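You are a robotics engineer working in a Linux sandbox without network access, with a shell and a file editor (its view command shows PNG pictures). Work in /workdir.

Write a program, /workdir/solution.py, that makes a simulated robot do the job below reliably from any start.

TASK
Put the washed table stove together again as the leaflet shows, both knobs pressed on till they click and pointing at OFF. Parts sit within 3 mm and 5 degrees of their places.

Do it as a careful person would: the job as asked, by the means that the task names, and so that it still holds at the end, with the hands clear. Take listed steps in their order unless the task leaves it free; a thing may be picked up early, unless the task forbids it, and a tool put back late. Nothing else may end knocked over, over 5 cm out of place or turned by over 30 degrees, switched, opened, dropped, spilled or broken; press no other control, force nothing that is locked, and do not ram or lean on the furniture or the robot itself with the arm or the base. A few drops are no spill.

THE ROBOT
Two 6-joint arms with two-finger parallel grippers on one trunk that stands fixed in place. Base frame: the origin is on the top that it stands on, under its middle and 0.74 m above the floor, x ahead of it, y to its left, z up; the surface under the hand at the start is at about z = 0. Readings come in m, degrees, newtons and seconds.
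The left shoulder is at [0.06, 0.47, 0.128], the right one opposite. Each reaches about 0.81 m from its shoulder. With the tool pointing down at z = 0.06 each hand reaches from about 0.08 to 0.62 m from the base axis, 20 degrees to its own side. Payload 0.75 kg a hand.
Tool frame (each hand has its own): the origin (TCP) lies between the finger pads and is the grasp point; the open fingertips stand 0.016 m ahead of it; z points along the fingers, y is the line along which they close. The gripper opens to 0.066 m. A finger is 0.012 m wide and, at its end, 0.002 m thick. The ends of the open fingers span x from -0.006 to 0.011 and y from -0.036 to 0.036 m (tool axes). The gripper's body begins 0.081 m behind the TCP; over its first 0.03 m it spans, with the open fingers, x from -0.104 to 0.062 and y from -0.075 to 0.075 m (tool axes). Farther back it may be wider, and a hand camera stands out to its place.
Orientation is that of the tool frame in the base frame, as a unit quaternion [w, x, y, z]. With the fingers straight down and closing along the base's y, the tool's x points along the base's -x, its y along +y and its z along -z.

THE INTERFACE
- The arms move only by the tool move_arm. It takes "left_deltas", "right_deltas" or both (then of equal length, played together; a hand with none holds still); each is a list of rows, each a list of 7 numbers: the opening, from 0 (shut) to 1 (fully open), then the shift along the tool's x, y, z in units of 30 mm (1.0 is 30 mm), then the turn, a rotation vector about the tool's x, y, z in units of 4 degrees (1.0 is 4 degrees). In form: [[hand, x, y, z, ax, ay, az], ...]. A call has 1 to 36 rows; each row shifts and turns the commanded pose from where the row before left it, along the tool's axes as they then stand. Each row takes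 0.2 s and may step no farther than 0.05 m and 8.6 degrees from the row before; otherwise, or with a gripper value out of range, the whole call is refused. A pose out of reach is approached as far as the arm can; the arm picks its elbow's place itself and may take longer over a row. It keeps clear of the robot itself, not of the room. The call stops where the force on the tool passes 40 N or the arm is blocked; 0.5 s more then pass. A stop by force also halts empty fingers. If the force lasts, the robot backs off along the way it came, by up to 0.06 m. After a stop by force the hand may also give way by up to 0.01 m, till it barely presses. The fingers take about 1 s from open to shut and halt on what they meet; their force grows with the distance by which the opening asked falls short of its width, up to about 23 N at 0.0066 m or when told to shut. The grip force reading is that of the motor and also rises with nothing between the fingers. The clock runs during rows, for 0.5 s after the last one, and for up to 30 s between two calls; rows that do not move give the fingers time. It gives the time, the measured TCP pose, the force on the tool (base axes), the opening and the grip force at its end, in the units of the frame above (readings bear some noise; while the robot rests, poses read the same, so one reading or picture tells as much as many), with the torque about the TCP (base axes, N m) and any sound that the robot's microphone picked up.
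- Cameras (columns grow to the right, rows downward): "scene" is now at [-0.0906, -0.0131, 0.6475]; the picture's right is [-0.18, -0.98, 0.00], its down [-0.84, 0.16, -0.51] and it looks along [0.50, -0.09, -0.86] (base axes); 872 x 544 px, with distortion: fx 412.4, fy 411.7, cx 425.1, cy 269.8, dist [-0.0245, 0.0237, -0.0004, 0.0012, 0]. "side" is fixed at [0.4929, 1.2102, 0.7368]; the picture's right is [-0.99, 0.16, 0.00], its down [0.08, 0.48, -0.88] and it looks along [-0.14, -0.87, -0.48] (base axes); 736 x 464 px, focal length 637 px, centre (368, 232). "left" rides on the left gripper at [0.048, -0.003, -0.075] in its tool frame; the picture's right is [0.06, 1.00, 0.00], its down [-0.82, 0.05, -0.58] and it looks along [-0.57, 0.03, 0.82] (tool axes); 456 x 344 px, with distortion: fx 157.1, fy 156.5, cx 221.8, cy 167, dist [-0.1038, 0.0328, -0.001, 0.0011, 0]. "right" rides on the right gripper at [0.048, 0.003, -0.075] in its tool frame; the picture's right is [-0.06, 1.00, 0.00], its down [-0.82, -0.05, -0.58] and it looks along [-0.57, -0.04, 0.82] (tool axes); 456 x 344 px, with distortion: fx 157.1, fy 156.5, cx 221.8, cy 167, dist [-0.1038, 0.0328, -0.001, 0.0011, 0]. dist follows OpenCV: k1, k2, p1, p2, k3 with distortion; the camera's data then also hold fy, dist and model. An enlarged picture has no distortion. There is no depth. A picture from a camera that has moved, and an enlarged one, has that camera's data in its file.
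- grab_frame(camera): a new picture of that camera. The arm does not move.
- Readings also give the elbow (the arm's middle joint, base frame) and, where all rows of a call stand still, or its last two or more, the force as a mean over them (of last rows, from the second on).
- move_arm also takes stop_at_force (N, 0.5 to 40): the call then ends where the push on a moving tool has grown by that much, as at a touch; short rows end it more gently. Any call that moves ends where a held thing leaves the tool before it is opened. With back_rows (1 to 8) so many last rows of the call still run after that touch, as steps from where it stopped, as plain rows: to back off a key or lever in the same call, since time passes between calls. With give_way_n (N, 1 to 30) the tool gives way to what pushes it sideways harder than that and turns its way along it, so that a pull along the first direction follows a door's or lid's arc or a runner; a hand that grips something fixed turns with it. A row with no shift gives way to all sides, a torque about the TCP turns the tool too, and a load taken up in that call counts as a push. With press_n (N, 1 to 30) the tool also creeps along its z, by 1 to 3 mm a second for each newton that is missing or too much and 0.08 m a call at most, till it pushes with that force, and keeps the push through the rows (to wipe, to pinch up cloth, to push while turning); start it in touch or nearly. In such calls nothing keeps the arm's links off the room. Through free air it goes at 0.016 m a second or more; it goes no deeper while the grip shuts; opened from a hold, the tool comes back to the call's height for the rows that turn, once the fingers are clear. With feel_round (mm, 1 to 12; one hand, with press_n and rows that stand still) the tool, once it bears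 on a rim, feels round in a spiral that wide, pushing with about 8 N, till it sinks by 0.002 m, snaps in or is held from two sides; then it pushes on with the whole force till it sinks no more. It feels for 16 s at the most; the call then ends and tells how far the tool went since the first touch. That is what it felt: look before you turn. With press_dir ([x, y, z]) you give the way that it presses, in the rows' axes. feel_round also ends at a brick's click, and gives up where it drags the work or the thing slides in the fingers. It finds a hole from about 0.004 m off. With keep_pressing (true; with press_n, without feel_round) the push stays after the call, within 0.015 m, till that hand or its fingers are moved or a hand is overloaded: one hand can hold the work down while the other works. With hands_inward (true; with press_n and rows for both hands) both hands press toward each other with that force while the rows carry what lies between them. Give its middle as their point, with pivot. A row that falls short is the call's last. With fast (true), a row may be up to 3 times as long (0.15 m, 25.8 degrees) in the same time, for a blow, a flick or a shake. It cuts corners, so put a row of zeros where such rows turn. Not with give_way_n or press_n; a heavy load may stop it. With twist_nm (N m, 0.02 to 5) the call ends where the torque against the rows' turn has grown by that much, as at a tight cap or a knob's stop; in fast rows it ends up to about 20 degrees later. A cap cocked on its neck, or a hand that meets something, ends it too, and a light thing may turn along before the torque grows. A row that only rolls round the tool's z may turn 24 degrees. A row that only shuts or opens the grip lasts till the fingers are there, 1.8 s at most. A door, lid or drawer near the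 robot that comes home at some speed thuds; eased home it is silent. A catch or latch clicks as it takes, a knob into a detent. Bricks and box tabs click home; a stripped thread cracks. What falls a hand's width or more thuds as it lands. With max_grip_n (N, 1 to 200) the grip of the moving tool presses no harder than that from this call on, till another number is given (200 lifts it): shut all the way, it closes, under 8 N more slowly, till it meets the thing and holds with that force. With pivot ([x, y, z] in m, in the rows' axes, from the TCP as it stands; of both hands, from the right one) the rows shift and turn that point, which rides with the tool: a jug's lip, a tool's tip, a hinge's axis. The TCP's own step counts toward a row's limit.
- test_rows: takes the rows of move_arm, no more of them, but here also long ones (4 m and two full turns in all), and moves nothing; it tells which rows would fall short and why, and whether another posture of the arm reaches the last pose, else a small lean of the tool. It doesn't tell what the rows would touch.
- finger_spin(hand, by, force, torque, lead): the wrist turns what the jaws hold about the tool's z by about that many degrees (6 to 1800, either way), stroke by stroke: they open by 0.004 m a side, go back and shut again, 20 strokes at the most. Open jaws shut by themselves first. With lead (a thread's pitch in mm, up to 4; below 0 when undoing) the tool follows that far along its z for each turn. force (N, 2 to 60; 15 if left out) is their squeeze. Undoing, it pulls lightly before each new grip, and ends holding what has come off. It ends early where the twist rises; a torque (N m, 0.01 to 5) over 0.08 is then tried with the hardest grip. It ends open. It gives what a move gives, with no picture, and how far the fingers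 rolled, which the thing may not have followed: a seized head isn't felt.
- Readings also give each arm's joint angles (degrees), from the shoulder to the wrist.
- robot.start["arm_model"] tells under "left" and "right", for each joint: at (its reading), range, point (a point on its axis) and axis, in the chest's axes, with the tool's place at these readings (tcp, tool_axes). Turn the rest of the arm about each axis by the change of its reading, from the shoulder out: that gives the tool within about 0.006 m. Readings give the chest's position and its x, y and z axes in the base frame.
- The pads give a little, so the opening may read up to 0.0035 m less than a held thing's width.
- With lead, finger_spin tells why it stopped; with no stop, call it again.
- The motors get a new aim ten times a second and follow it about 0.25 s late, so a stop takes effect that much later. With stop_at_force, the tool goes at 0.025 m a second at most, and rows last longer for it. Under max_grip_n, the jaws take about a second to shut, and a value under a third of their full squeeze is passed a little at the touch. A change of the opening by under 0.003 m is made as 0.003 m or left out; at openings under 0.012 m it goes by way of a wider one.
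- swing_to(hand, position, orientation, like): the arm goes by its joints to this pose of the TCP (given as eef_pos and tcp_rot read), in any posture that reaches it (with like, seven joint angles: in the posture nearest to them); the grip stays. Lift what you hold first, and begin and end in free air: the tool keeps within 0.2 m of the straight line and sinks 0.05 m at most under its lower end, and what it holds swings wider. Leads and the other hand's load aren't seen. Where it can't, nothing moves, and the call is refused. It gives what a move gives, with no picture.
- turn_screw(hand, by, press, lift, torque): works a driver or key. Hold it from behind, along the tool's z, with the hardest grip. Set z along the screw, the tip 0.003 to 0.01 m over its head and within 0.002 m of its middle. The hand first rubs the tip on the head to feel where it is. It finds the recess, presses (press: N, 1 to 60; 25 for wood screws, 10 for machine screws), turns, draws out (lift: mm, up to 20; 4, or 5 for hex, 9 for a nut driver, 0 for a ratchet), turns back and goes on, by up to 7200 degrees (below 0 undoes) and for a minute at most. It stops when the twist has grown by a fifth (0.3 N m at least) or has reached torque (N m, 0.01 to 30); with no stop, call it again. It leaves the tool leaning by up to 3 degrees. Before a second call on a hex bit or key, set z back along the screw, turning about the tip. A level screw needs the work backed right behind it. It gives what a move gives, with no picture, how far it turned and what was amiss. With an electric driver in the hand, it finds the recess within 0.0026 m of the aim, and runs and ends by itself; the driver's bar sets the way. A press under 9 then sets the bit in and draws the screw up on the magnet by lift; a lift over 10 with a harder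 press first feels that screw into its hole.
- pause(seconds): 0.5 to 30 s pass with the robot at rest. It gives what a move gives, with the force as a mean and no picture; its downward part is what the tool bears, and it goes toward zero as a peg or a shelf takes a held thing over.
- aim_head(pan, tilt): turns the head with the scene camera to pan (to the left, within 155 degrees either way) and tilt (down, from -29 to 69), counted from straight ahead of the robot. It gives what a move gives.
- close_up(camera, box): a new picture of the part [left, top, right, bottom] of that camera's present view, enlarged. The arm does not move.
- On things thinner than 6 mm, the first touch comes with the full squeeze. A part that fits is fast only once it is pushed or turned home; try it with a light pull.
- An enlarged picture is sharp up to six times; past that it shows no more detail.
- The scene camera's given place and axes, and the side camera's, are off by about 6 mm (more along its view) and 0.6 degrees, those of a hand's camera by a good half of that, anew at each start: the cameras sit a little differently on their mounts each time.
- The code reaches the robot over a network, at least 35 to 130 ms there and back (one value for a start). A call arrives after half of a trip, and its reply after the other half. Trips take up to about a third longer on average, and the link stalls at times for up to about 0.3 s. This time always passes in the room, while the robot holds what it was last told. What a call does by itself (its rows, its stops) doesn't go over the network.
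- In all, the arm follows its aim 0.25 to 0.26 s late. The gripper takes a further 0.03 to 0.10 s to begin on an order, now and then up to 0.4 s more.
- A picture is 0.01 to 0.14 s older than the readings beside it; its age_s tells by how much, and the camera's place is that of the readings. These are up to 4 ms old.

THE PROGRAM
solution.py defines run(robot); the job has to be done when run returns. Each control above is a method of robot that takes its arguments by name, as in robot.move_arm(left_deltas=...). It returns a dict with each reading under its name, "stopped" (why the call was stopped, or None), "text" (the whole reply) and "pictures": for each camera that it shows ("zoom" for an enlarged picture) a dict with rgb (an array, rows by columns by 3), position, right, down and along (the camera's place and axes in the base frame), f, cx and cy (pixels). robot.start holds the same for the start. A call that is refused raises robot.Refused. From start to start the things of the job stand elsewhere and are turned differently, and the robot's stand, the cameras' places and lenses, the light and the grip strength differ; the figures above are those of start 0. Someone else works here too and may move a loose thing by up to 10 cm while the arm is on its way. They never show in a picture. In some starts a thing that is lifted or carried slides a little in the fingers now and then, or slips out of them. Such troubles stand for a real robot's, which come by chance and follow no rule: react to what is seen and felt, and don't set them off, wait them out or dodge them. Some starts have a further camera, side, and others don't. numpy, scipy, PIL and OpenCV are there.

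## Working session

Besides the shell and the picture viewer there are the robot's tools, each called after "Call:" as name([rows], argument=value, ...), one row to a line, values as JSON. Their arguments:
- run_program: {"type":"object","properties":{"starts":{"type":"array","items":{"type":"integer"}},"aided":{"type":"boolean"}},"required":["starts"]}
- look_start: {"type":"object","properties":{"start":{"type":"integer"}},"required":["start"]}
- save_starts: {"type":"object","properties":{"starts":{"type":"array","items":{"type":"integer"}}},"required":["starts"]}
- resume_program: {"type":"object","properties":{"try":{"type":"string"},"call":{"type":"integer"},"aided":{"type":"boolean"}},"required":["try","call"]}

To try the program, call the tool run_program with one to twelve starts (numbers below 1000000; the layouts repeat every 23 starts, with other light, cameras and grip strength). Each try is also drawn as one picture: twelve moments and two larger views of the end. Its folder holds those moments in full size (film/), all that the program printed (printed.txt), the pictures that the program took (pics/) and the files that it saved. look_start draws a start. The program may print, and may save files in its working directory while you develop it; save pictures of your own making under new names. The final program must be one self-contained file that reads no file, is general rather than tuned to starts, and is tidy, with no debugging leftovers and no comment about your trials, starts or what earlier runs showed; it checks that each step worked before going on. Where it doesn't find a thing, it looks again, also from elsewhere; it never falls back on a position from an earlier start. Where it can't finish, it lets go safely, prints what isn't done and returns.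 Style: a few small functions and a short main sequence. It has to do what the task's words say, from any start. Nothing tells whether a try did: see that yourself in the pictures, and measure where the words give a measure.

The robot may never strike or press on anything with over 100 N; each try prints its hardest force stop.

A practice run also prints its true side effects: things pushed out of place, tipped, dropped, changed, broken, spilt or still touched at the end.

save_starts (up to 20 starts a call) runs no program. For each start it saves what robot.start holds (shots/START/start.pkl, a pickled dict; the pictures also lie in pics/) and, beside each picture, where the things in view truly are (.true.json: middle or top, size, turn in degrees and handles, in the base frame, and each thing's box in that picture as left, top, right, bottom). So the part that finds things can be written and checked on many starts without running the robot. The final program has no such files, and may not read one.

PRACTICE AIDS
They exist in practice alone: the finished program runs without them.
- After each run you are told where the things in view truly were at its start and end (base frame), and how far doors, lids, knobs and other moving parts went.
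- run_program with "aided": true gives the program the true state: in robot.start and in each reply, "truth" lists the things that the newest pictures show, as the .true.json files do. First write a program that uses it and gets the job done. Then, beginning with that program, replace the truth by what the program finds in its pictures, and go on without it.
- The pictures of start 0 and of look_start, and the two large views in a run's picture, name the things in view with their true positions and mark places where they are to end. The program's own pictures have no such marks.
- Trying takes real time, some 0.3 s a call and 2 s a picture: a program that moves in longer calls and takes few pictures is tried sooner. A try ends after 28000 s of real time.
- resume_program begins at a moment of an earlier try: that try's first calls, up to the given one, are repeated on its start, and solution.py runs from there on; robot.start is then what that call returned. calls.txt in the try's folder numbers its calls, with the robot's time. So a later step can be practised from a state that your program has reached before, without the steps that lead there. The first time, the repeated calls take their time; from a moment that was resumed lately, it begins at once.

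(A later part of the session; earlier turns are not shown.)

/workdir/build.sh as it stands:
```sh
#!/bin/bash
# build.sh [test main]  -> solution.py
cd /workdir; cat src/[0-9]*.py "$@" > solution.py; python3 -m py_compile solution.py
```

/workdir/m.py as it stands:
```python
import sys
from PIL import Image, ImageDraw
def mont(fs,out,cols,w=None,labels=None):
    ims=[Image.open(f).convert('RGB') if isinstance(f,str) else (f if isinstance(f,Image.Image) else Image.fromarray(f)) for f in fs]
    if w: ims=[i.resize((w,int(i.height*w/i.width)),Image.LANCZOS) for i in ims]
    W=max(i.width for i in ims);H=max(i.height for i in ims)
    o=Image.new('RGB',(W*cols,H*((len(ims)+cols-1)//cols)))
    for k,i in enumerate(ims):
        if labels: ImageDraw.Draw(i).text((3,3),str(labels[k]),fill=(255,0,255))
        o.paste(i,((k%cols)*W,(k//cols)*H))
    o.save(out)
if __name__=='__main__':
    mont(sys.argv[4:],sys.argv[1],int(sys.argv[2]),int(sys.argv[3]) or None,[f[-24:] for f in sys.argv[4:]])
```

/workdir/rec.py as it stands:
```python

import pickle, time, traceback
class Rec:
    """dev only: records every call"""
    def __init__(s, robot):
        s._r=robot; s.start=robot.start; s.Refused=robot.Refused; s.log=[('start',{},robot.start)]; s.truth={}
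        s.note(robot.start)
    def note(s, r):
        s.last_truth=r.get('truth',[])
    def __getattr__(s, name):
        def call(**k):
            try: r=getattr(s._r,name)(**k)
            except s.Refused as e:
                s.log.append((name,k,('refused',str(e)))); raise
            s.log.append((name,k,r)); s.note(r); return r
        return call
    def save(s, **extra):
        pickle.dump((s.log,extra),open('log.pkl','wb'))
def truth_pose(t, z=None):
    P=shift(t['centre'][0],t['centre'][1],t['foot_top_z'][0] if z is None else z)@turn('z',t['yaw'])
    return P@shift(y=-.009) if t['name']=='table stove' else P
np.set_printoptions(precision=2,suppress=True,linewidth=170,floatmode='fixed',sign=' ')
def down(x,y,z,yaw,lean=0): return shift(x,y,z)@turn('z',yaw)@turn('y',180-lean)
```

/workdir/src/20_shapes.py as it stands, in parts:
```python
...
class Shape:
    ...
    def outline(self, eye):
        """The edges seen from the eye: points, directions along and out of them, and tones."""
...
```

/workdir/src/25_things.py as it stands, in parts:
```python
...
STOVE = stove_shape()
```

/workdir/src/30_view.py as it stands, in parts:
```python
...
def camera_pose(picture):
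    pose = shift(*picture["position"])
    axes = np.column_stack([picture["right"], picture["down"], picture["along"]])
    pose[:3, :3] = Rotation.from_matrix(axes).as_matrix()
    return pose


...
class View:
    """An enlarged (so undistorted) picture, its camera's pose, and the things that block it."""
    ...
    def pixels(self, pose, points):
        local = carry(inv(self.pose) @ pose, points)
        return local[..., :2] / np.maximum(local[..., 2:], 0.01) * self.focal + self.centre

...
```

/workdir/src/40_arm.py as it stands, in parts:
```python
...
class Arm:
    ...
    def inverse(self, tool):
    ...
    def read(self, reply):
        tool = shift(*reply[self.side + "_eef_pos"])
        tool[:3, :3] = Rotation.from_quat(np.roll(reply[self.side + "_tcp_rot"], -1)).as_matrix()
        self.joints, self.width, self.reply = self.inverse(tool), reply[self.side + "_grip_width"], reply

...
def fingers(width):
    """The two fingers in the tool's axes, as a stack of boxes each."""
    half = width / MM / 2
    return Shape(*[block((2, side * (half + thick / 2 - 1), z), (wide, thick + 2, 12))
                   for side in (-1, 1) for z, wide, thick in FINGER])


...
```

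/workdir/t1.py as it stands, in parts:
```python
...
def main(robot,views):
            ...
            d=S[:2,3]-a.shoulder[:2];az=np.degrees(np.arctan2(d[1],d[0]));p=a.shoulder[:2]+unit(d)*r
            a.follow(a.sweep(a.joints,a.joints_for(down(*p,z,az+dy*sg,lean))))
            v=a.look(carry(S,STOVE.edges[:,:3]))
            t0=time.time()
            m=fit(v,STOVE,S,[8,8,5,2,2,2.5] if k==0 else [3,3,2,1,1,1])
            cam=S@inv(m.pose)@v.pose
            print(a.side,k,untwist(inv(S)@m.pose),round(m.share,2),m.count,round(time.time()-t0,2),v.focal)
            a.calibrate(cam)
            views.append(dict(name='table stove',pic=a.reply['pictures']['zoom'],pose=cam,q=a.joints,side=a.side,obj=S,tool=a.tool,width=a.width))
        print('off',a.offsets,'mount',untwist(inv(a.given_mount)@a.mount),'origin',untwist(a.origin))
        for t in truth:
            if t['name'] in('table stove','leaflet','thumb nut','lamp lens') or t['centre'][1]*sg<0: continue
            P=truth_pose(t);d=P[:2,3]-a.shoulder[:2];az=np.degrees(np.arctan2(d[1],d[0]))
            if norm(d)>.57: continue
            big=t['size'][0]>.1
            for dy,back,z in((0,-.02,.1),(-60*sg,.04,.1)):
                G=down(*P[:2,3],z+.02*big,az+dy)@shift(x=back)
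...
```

Call:
run_program(starts=[17], aided=true)

```text
start 17: the program crashed; ended at 14 s after 6 calls; force stops 0; side effects: none; picture: runs/005_start17/film.png
truly, at the start (base frame, m): table stove middle [0.301, -0.047, 0.04], turned -90.0 degrees; drip dish middle [0.237, 0.252, 0.007], turned -89.0 degrees; large burner crown middle [0.393, 0.402, 0.011], turned 11.0 degrees; large flame cap middle [0.192, 0.384, 0.005], turned 117.0 degrees; pan stand middle [0.386, 0.266, 0.025], turned -93.0 degrees; knob bezel middle [0.102, 0.205, 0.004], turned 153.0 degrees; drip dish middle [0.227, -0.326, 0.007], turned -92.0 degrees; small burner crown middle [0.121, -0.315, 0.011], turned -76.0 degrees; small flame cap middle [0.517, -0.488, 0.005], turned -171.0 degrees; pan stand middle [0.391, -0.373, 0.025], turned -89.0 degrees; knob bezel middle [0.323, -0.52, 0.004], turned 151.0 degrees; stove knob middle [0.498, 0.397, 0.014], turned -164.0 degrees; stove knob middle [0.532, -0.332, 0.014], turned -152.0 degrees; leaflet middle [0.587, -0.049, 0.133], turned -88.0 degrees
truly, at the end (base frame, m): table stove middle [0.301, -0.047, 0.04], turned -90.0 degrees; drip dish middle [0.237, 0.252, 0.007], turned -89.0 degrees; large burner crown middle [0.393, 0.402, 0.011], turned 11.0 degrees; large flame cap middle [0.192, 0.384, 0.005], turned 117.0 degrees; pan stand middle [0.386, 0.266, 0.025], turned -93.0 degrees; knob bezel middle [0.102, 0.205, 0.004], turned 153.0 degrees; drip dish middle [0.227, -0.326, 0.007], turned -92.0 degrees; small burner crown middle [0.121, -0.315, 0.011], turned -76.0 degrees; small flame cap middle [0.517, -0.488, 0.005], turned -171.0 degrees; pan stand middle [0.391, -0.373, 0.025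], turned -89.0 degrees; knob bezel middle [0.323, -0.52, 0.004], turned 151.0 degrees; stove knob middle [0.498, 0.397, 0.014], turned -164.0 degrees; stove knob middle [0.532, -0.332, 0.014], turned -152.0 degrees; leaflet middle [0.587, -0.049, 0.133], turned -88.0 degrees
Traceback (most recent call last):
  File "solution.py", line 525, in run
    try: main(robot,views)
         ~~~~^^^^^^^^^^^^^
  File "solution.py", line 538, in main
    v=a.look(carry(S,STOVE.edges[:,:3]))
  File "solution.py", line 476, in look
    self.read(self.robot.close_up(camera=self.side, box=box))
    ~~~~~~~~~^^^^^^^^^^^^^^^^^^^^^^^^^^^^^^^^^^^^^^^^^^^^^^^^
  File "solution.py", line 405, in read
    tool = shift(*reply[self.side + "_eef_pos"])
                  ~~~~~^^^^^^^^^^^^^^^^^^^^^^^^
KeyError: 'left_eef_pos'
```

```bash
cd /workdir; python3 - <<'E'
import re
s=open('src/40_arm.py').read()
s=s.replace('''        self.read(self.robot.close_up(camera=self.side, box=box))
        return View(self.reply["pictures"]["zoom"], self.tool @ self.mount, [(fingers(self.width), self.tool)])
''','''        picture = self.robot.close_up(camera=self.side, box=box)["pictures"]["zoom"]
        self.joints = self.inverse(camera_pose(picture) @ inv(self.given_mount))
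        return View(picture, self.tool @ self.mount, [(fingers(self.width), self.tool)])
''')
open('src/40_arm.py','w').write(s)
s=open('t1.py').read()
s=s.replace("a.reply['pictures']['zoom']","robot.log[-1][2]['pictures']['zoom']")
open('t1.py','w').write(s)
E
./build.sh rec.py t1.py
```

```text
(no output)
```

Call:
run_program(starts=[17], aided=true)

```text
start 17: the program crashed; ended at 233 s after 131 calls; force stops 1, the hardest at 40 N; side effects: none; picture: runs/006_start17/film.png
truly, at the start (base frame, m): table stove middle [0.301, -0.047, 0.04], turned -90.0 degrees; drip dish middle [0.237, 0.252, 0.007], turned -89.0 degrees; large burner crown middle [0.393, 0.402, 0.011], turned 11.0 degrees; large flame cap middle [0.192, 0.384, 0.005], turned 117.0 degrees; pan stand middle [0.386, 0.266, 0.025], turned -93.0 degrees; knob bezel middle [0.102, 0.205, 0.004], turned 153.0 degrees; drip dish middle [0.227, -0.326, 0.007], turned -92.0 degrees; small burner crown middle [0.121, -0.315, 0.011], turned -76.0 degrees; small flame cap middle [0.517, -0.488, 0.005], turned -171.0 degrees; pan stand middle [0.391, -0.373, 0.025], turned -89.0 degrees; knob bezel middle [0.323, -0.52, 0.004], turned 151.0 degrees; stove knob middle [0.498, 0.397, 0.014], turned -164.0 degrees; stove knob middle [0.532, -0.332, 0.014], turned -152.0 degrees; leaflet middle [0.587, -0.049, 0.133], turned -88.0 degrees
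truly, at the end (base frame, m): table stove middle [0.301, -0.047, 0.04], turned -90.0 degrees; drip dish middle [0.237, 0.252, 0.007], turned -89.0 degrees; large burner crown middle [0.393, 0.402, 0.011], turned 11.0 degrees; large flame cap middle [0.192, 0.384, 0.005], turned 117.0 degrees; pan stand middle [0.386, 0.266, 0.025], turned -93.0 degrees; knob bezel middle [0.102, 0.205, 0.004], turned 153.0 degrees; drip dish middle [0.227, -0.326, 0.007], turned -92.0 degrees; small burner crown middle [0.121, -0.315, 0.011], turned -76.0 degrees; small flame cap middle [0.517, -0.488, 0.005], turned -171.0 degrees; pan stand middle [0.391, -0.373, 0.025], turned -89.0 degrees; knob bezel middle [0.323, -0.52, 0.004], turned 151.0 degrees; stove knob middle [0.498, 0.397, 0.014], turned -164.0 degrees; stove knob middle [0.532, -0.332, 0.014], turned -152.0 degrees; lamp lens middle [0.419, 0.555, 0.038], turned -90.0 degrees; thumb nut middle [0.249, 0.515, 0.009], turned -90.0 degrees; thumb nut middle [0.189, 0.515, 0.009], turned -90.0 degrees
sag [ 0.43  1.18 -0.26 -0.02 -0.24  0.23]
knob bezel [ 0.04 -0.01 -3.43] [-0.80  1.22  1.44] [ 1.32 -0.83 -0.65] [ 0.01  0.55  0.78] [ 0.04  0.14 -0.05] sag [ 0.86  0.79 -0.27 -1.32 -0.73  1.44]
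knob bezel [ 0.21 -0.96 -3.72] [-0.22 -1.41  4.19] [ 0.30  1.05 -3.50] [-0.07 -3.74  4.75] [-0.90 -0.42  0.52] sag [ 1.19  1.14 -0.08 -1.34  0.20  1.46]
stove knob [-4.70 -3.87 -5.13] [ 1.68 -0.25  3.59] [-0.97  0.70 -0.83] [ 0.80 -0.50  4.12] [ 0.17 -0.19 -0.17] sag [-0.30  0.70 -0.29  0.84 -0.18 -0.51]
stove knob [ 0.27 -0.45  1.69] [-0.14 -0.38 -1.39] [ 2.09  1.05  0.99] [-1.19  0.00 -0.27] [ 0.36  0.22  0.19] sag [-0.18  0.57 -0.43  0.83 -0.13 -0.82]
0.066 0.066
0.03 0.03
0.008 0.008
right 0 [-2.74 10.48 -9.29  3.31 -0.51  0.45] 0.71 578 0.12 225.4
right 1 [ 0.28 -3.56  1.72  0.05  0.71  0.06] 0.7 473 0.09 208.5
right 2 [-0.26  0.78 -0.78  0.15  0.00  0.07] 0.76 459 0.1 178.6
right 3 [-2.25  1.52 -0.48  0.11 -0.35 -0.40] 0.75 381 0.08 162.0
right 4 [ 0.53  0.64  0.41  0.62 -0.75 -0.09] 0.76 409 0.1 162.5
right 5 [-0.18  0.14 -0.15 -0.19  0.48  0.17] 0.85 536 0.1 162.0
off [-1.38 -0.43  0.85  3.31  1.16 -0.78] mount [ 4.15  6.31 -9.53 -0.26 -0.10 -0.15] origin [ 8.61 -0.86 -0.22  0.03  0.02  0.15]
drip dish [-0.06 -2.09 -0.90] [-0.30 -0.61  0.95] [ 1.44  2.51 -0.42] [-0.33 -2.49  0.49] [ 0.24 -0.50 -0.50] sag [ 0.09 -0.04 -0.88  0.18  0.10  0.39]
drip dish [-0.17  0.43 -1.96] [-1.38 -0.23  2.54] [ 3.28  0.17 -0.23] [-2.88 -0.09 -1.18] [-0.09  0.19  0.03] sag [-0.54 -0.19 -0.72  0.28  0.13 -0.99]
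small burner crown [-9.96 -0.94 -3.54] [-0.43  1.79  4.69] [-0.44 -2.30 -5.31] [ 0.24  1.13  4.18] [ 0.09 -1.01  0.17] sag [-0.53  0.33 -0.44  0.26 -0.19 -0.95]
Traceback (most recent call last):
  File "solution.py", line 526, in run
    try: main(robot,views)
         ~~~~^^^^^^^^^^^^^
  File "solution.py", line 556, in main
    a.follow(a.sweep(a.joints,a.joints_for(shift(z=.03)@G)))
    ~~~~~~~~^^^^^^^^^^^^^^^^^^^^^^^^^^^^^^^^^^^^^^^^^^^^^^^^
  File "solution.py", line 434, in follow
    raise Trouble(f"the {self.side} arm was held up ({stopped})")
<run_path>.Trouble: the right arm was held up (stopped in row 8 (right hand): the force on the tool passed its limit at 40 N (the readings are from after the stop); the commanded pose is now the measured one)
```

```bash
cd /workdir; cut -c1-220 runs/006_start17/printed.txt | head -24; cat > lib.py <<'E'
import glob,sys,pickle
for f in sorted(glob.glob('/workdir/src/[0-9]*.py')): exec(compile(open(f).read(),f,'exec'))
exec(open('/workdir/rec.py').read())
from m import mont
def overlay(view,items,k=1):
    im=np.clip(np.exp(view.shade)-30,0,255).astype(np.uint8) if not hasattr(view,'rgb') else view.rgb
    im=cv2.resize(im,None,fx=k,fy=k,interpolation=cv2.INTER_CUBIC)
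    for (shape,pose),col in zip(items,itertools.cycle([(0,255,0),(255,0,0),(0,128,255),(255,0,255)])):
        for u in view.pixels(pose,view.outline(shape,pose)[0]):
            cv2.circle(im,(int(((u[0]+.5)*k-.5)*16),int(((u[1]+.5)*k-.5)*16)),11,col,-1,cv2.LINE_AA,4)
    return im
def load(run): return pickle.load(open(run+'/log.pkl','rb'))
E
cat > a7.py <<'E'
from lib import *
log,ex=load('runs/006_start17')
V=ex['views'];print([v['name'] for v in V])
ims=[]
for v in V:
    if v['name']=='table stove':
        w=View(v['pic'],v['pose'],[(fingers(v['width']),v['tool'])]);w.rgb=v['pic']['rgb'];ims.append(overlay(w,[(STOVE,v['obj'])]))
mont(ims,'v/a.png',4)
mont([v['pic']['rgb'] for v in V if v['name']!='table stove'],'v/b.png',4)
E
python3 a7.py
```

```text
left 0 [-8.37  6.24  5.13  4.01  2.20 -3.34] 0.59 441 0.18 325.9
left 1 [ 5.27 -3.86 -0.60 -0.61  0.06 -0.08] 0.53 375 0.1 226.7
left 2 [-0.14  0.92 -1.22  0.01  0.39  0.02] 0.59 403 0.1 162.5
left 3 [-1.74 -2.26 -0.09 -0.15  0.16 -0.15] 0.7 472 0.11 182.1
left 4 [-0.77  0.51 -1.33  0.69  0.30 -0.16] 0.83 326 0.11 162.0
left 5 [ 1.33  0.49  1.01  0.06  0.09  0.09] 0.66 520 0.13 200.2
off [ 1.56  0.23 -0.04 -4.42 -0.55 -1.26] mount [ 0.15  1.42  6.68 -0.16 -0.12 -0.14] origin [-0.33  3.07 -0.10 -0.01 -0.00  0.26]
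drip dish [ 0.62  2.06 -3.67] [ 2.23 -1.32  3.61] [-0.59  1.14  0.13] [ 1.08  0.40 -1.83] [-0.01  0.33  0.19] sag [-0.04 -0.57 -0.61 -0.20  0.13  0.12]
drip dish [ 2.34 -0.67 -2.55] [ 0.06  1.73  2.29] [-0.80 -0.44 -2.57] [-0.24 -0.07  1.19] [-0.30 -0.26  0.27] sag [ 0.07 -0.41 -1.03 -0.01  0.43  0.04]
large burner crown [-0.58  0.22 -2.79] [ 0.34 -0.81  3.12] [-1.78  1.32 -3.49] [ 2.70 -1.26  2.25] [ 0.07 -0.13  0.11] sag [-0.11 -0.81 -0.50  0.04  0.08  0.11]
large burner crown [ 1.96  0.22 -0.85] [ 0.84 -0.55  2.14] [-1.29  0.71 -1.38] [ 2.52  0.44  2.80] [-0.56 -0.17  0.19] sag [-0.08 -0.48 -0.38 -0.16  0.07 -0.09]
large flame cap [-0.94  1.29 -3.44] [ 2.00 -1.07  5.79] [-2.06 -0.09 -4.40] [ 1.32 -0.17  4.13] [-0.28 -0.55  0.11] sag [ 0.73  0.26 -0.52 -0.17 -0.28  0.80]
large flame cap [-0.42 -1.47  0.97] [ 1.08 -0.15  1.51] [-0.01  0.31  0.72] [ 2.08 -1.46  1.70] [-0.50 -0.07 -0.41] sag [-0.59  1.25 -0.28  0.45 -0.11 -0.64]
pan stand [-2.55  0.47 -1.24] [ 1.71  0.63  1.04] [-0.22  1.30 -0.65] [-0.32 -1.46  0.74] [-0.05 -0.27 -0.00] sag [ 0.19  1.32 -0.77  0.05  0.14  0.23]
pan stand [ 0.45  1.12 -1.81] [-1.11 -1.86  4.48] [-0.28 -0.47 -3.34] [ 1.13 -1.09  1.85] [-0.08  0.15  0.10] sag [ 0.43  1.18 -0.26 -0.02 -0.24  0.23]
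knob bezel [ 0.04 -0.01 -3.43] [-0.80  1.22  1.44] [ 1.32 -0.83 -0.65] [ 0.01  0.55  0.78] [ 0.04  0.14 -0.05] sag [ 0.86  0.79 -0.27 -1.32 -0.73  1.44]
knob bezel [ 0.21 -0.96 -3.72] [-0.22 -1.41  4.19] [ 0.30  1.05 -3.50] [-0.07 -3.74  4.75] [-0.90 -0.42  0.52] sag [ 1.19  1.14 -0.08 -1.34  0.20  1.46]
stove knob [-4.70 -3.87 -5.13] [ 1.68 -0.25  3.59] [-0.97  0.70 -0.83] [ 0.80 -0.50  4.12] [ 0.17 -0.19 -0.17] sag [-0.30  0.70 -0.29  0.84 -0.18 -0.51]
stove knob [ 0.27 -0.45  1.69] [-0.14 -0.38 -1.39] [ 2.09  1.05  0.99] [-1.19  0.00 -0.27] [ 0.36  0.22  0.19] sag [-0.18  0.57 -0.43  0.83 -0.13 -0.82]
0.066 0.066
0.03 0.03
0.008 0.008
right 0 [-2.74 10.48 -9.29  3.31 -0.51  0.45] 0.71 578 0.12 225.4
right 1 [ 0.28 -3.56  1.72  0.05  0.71  0.06] 0.7 473 0.09 208.5
['table stove', 'table stove', 'table stove', 'table stove', 'table stove', 'table stove', 'drip dish', 'drip dish', 'large burner crown', 'large burner crown', 'large flame cap', 'large flame cap', 'pan stand', 'pan stand', 'knob bezel', 'knob bezel', 'stove knob', 'stove knob', 'fingers', 'fingers', 'fingers', 'table stove', 'table stove', 'table stove', 'table stove', 'table stove', 'table stove', 'drip dish', 'drip dish', 'small burner crown']
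```

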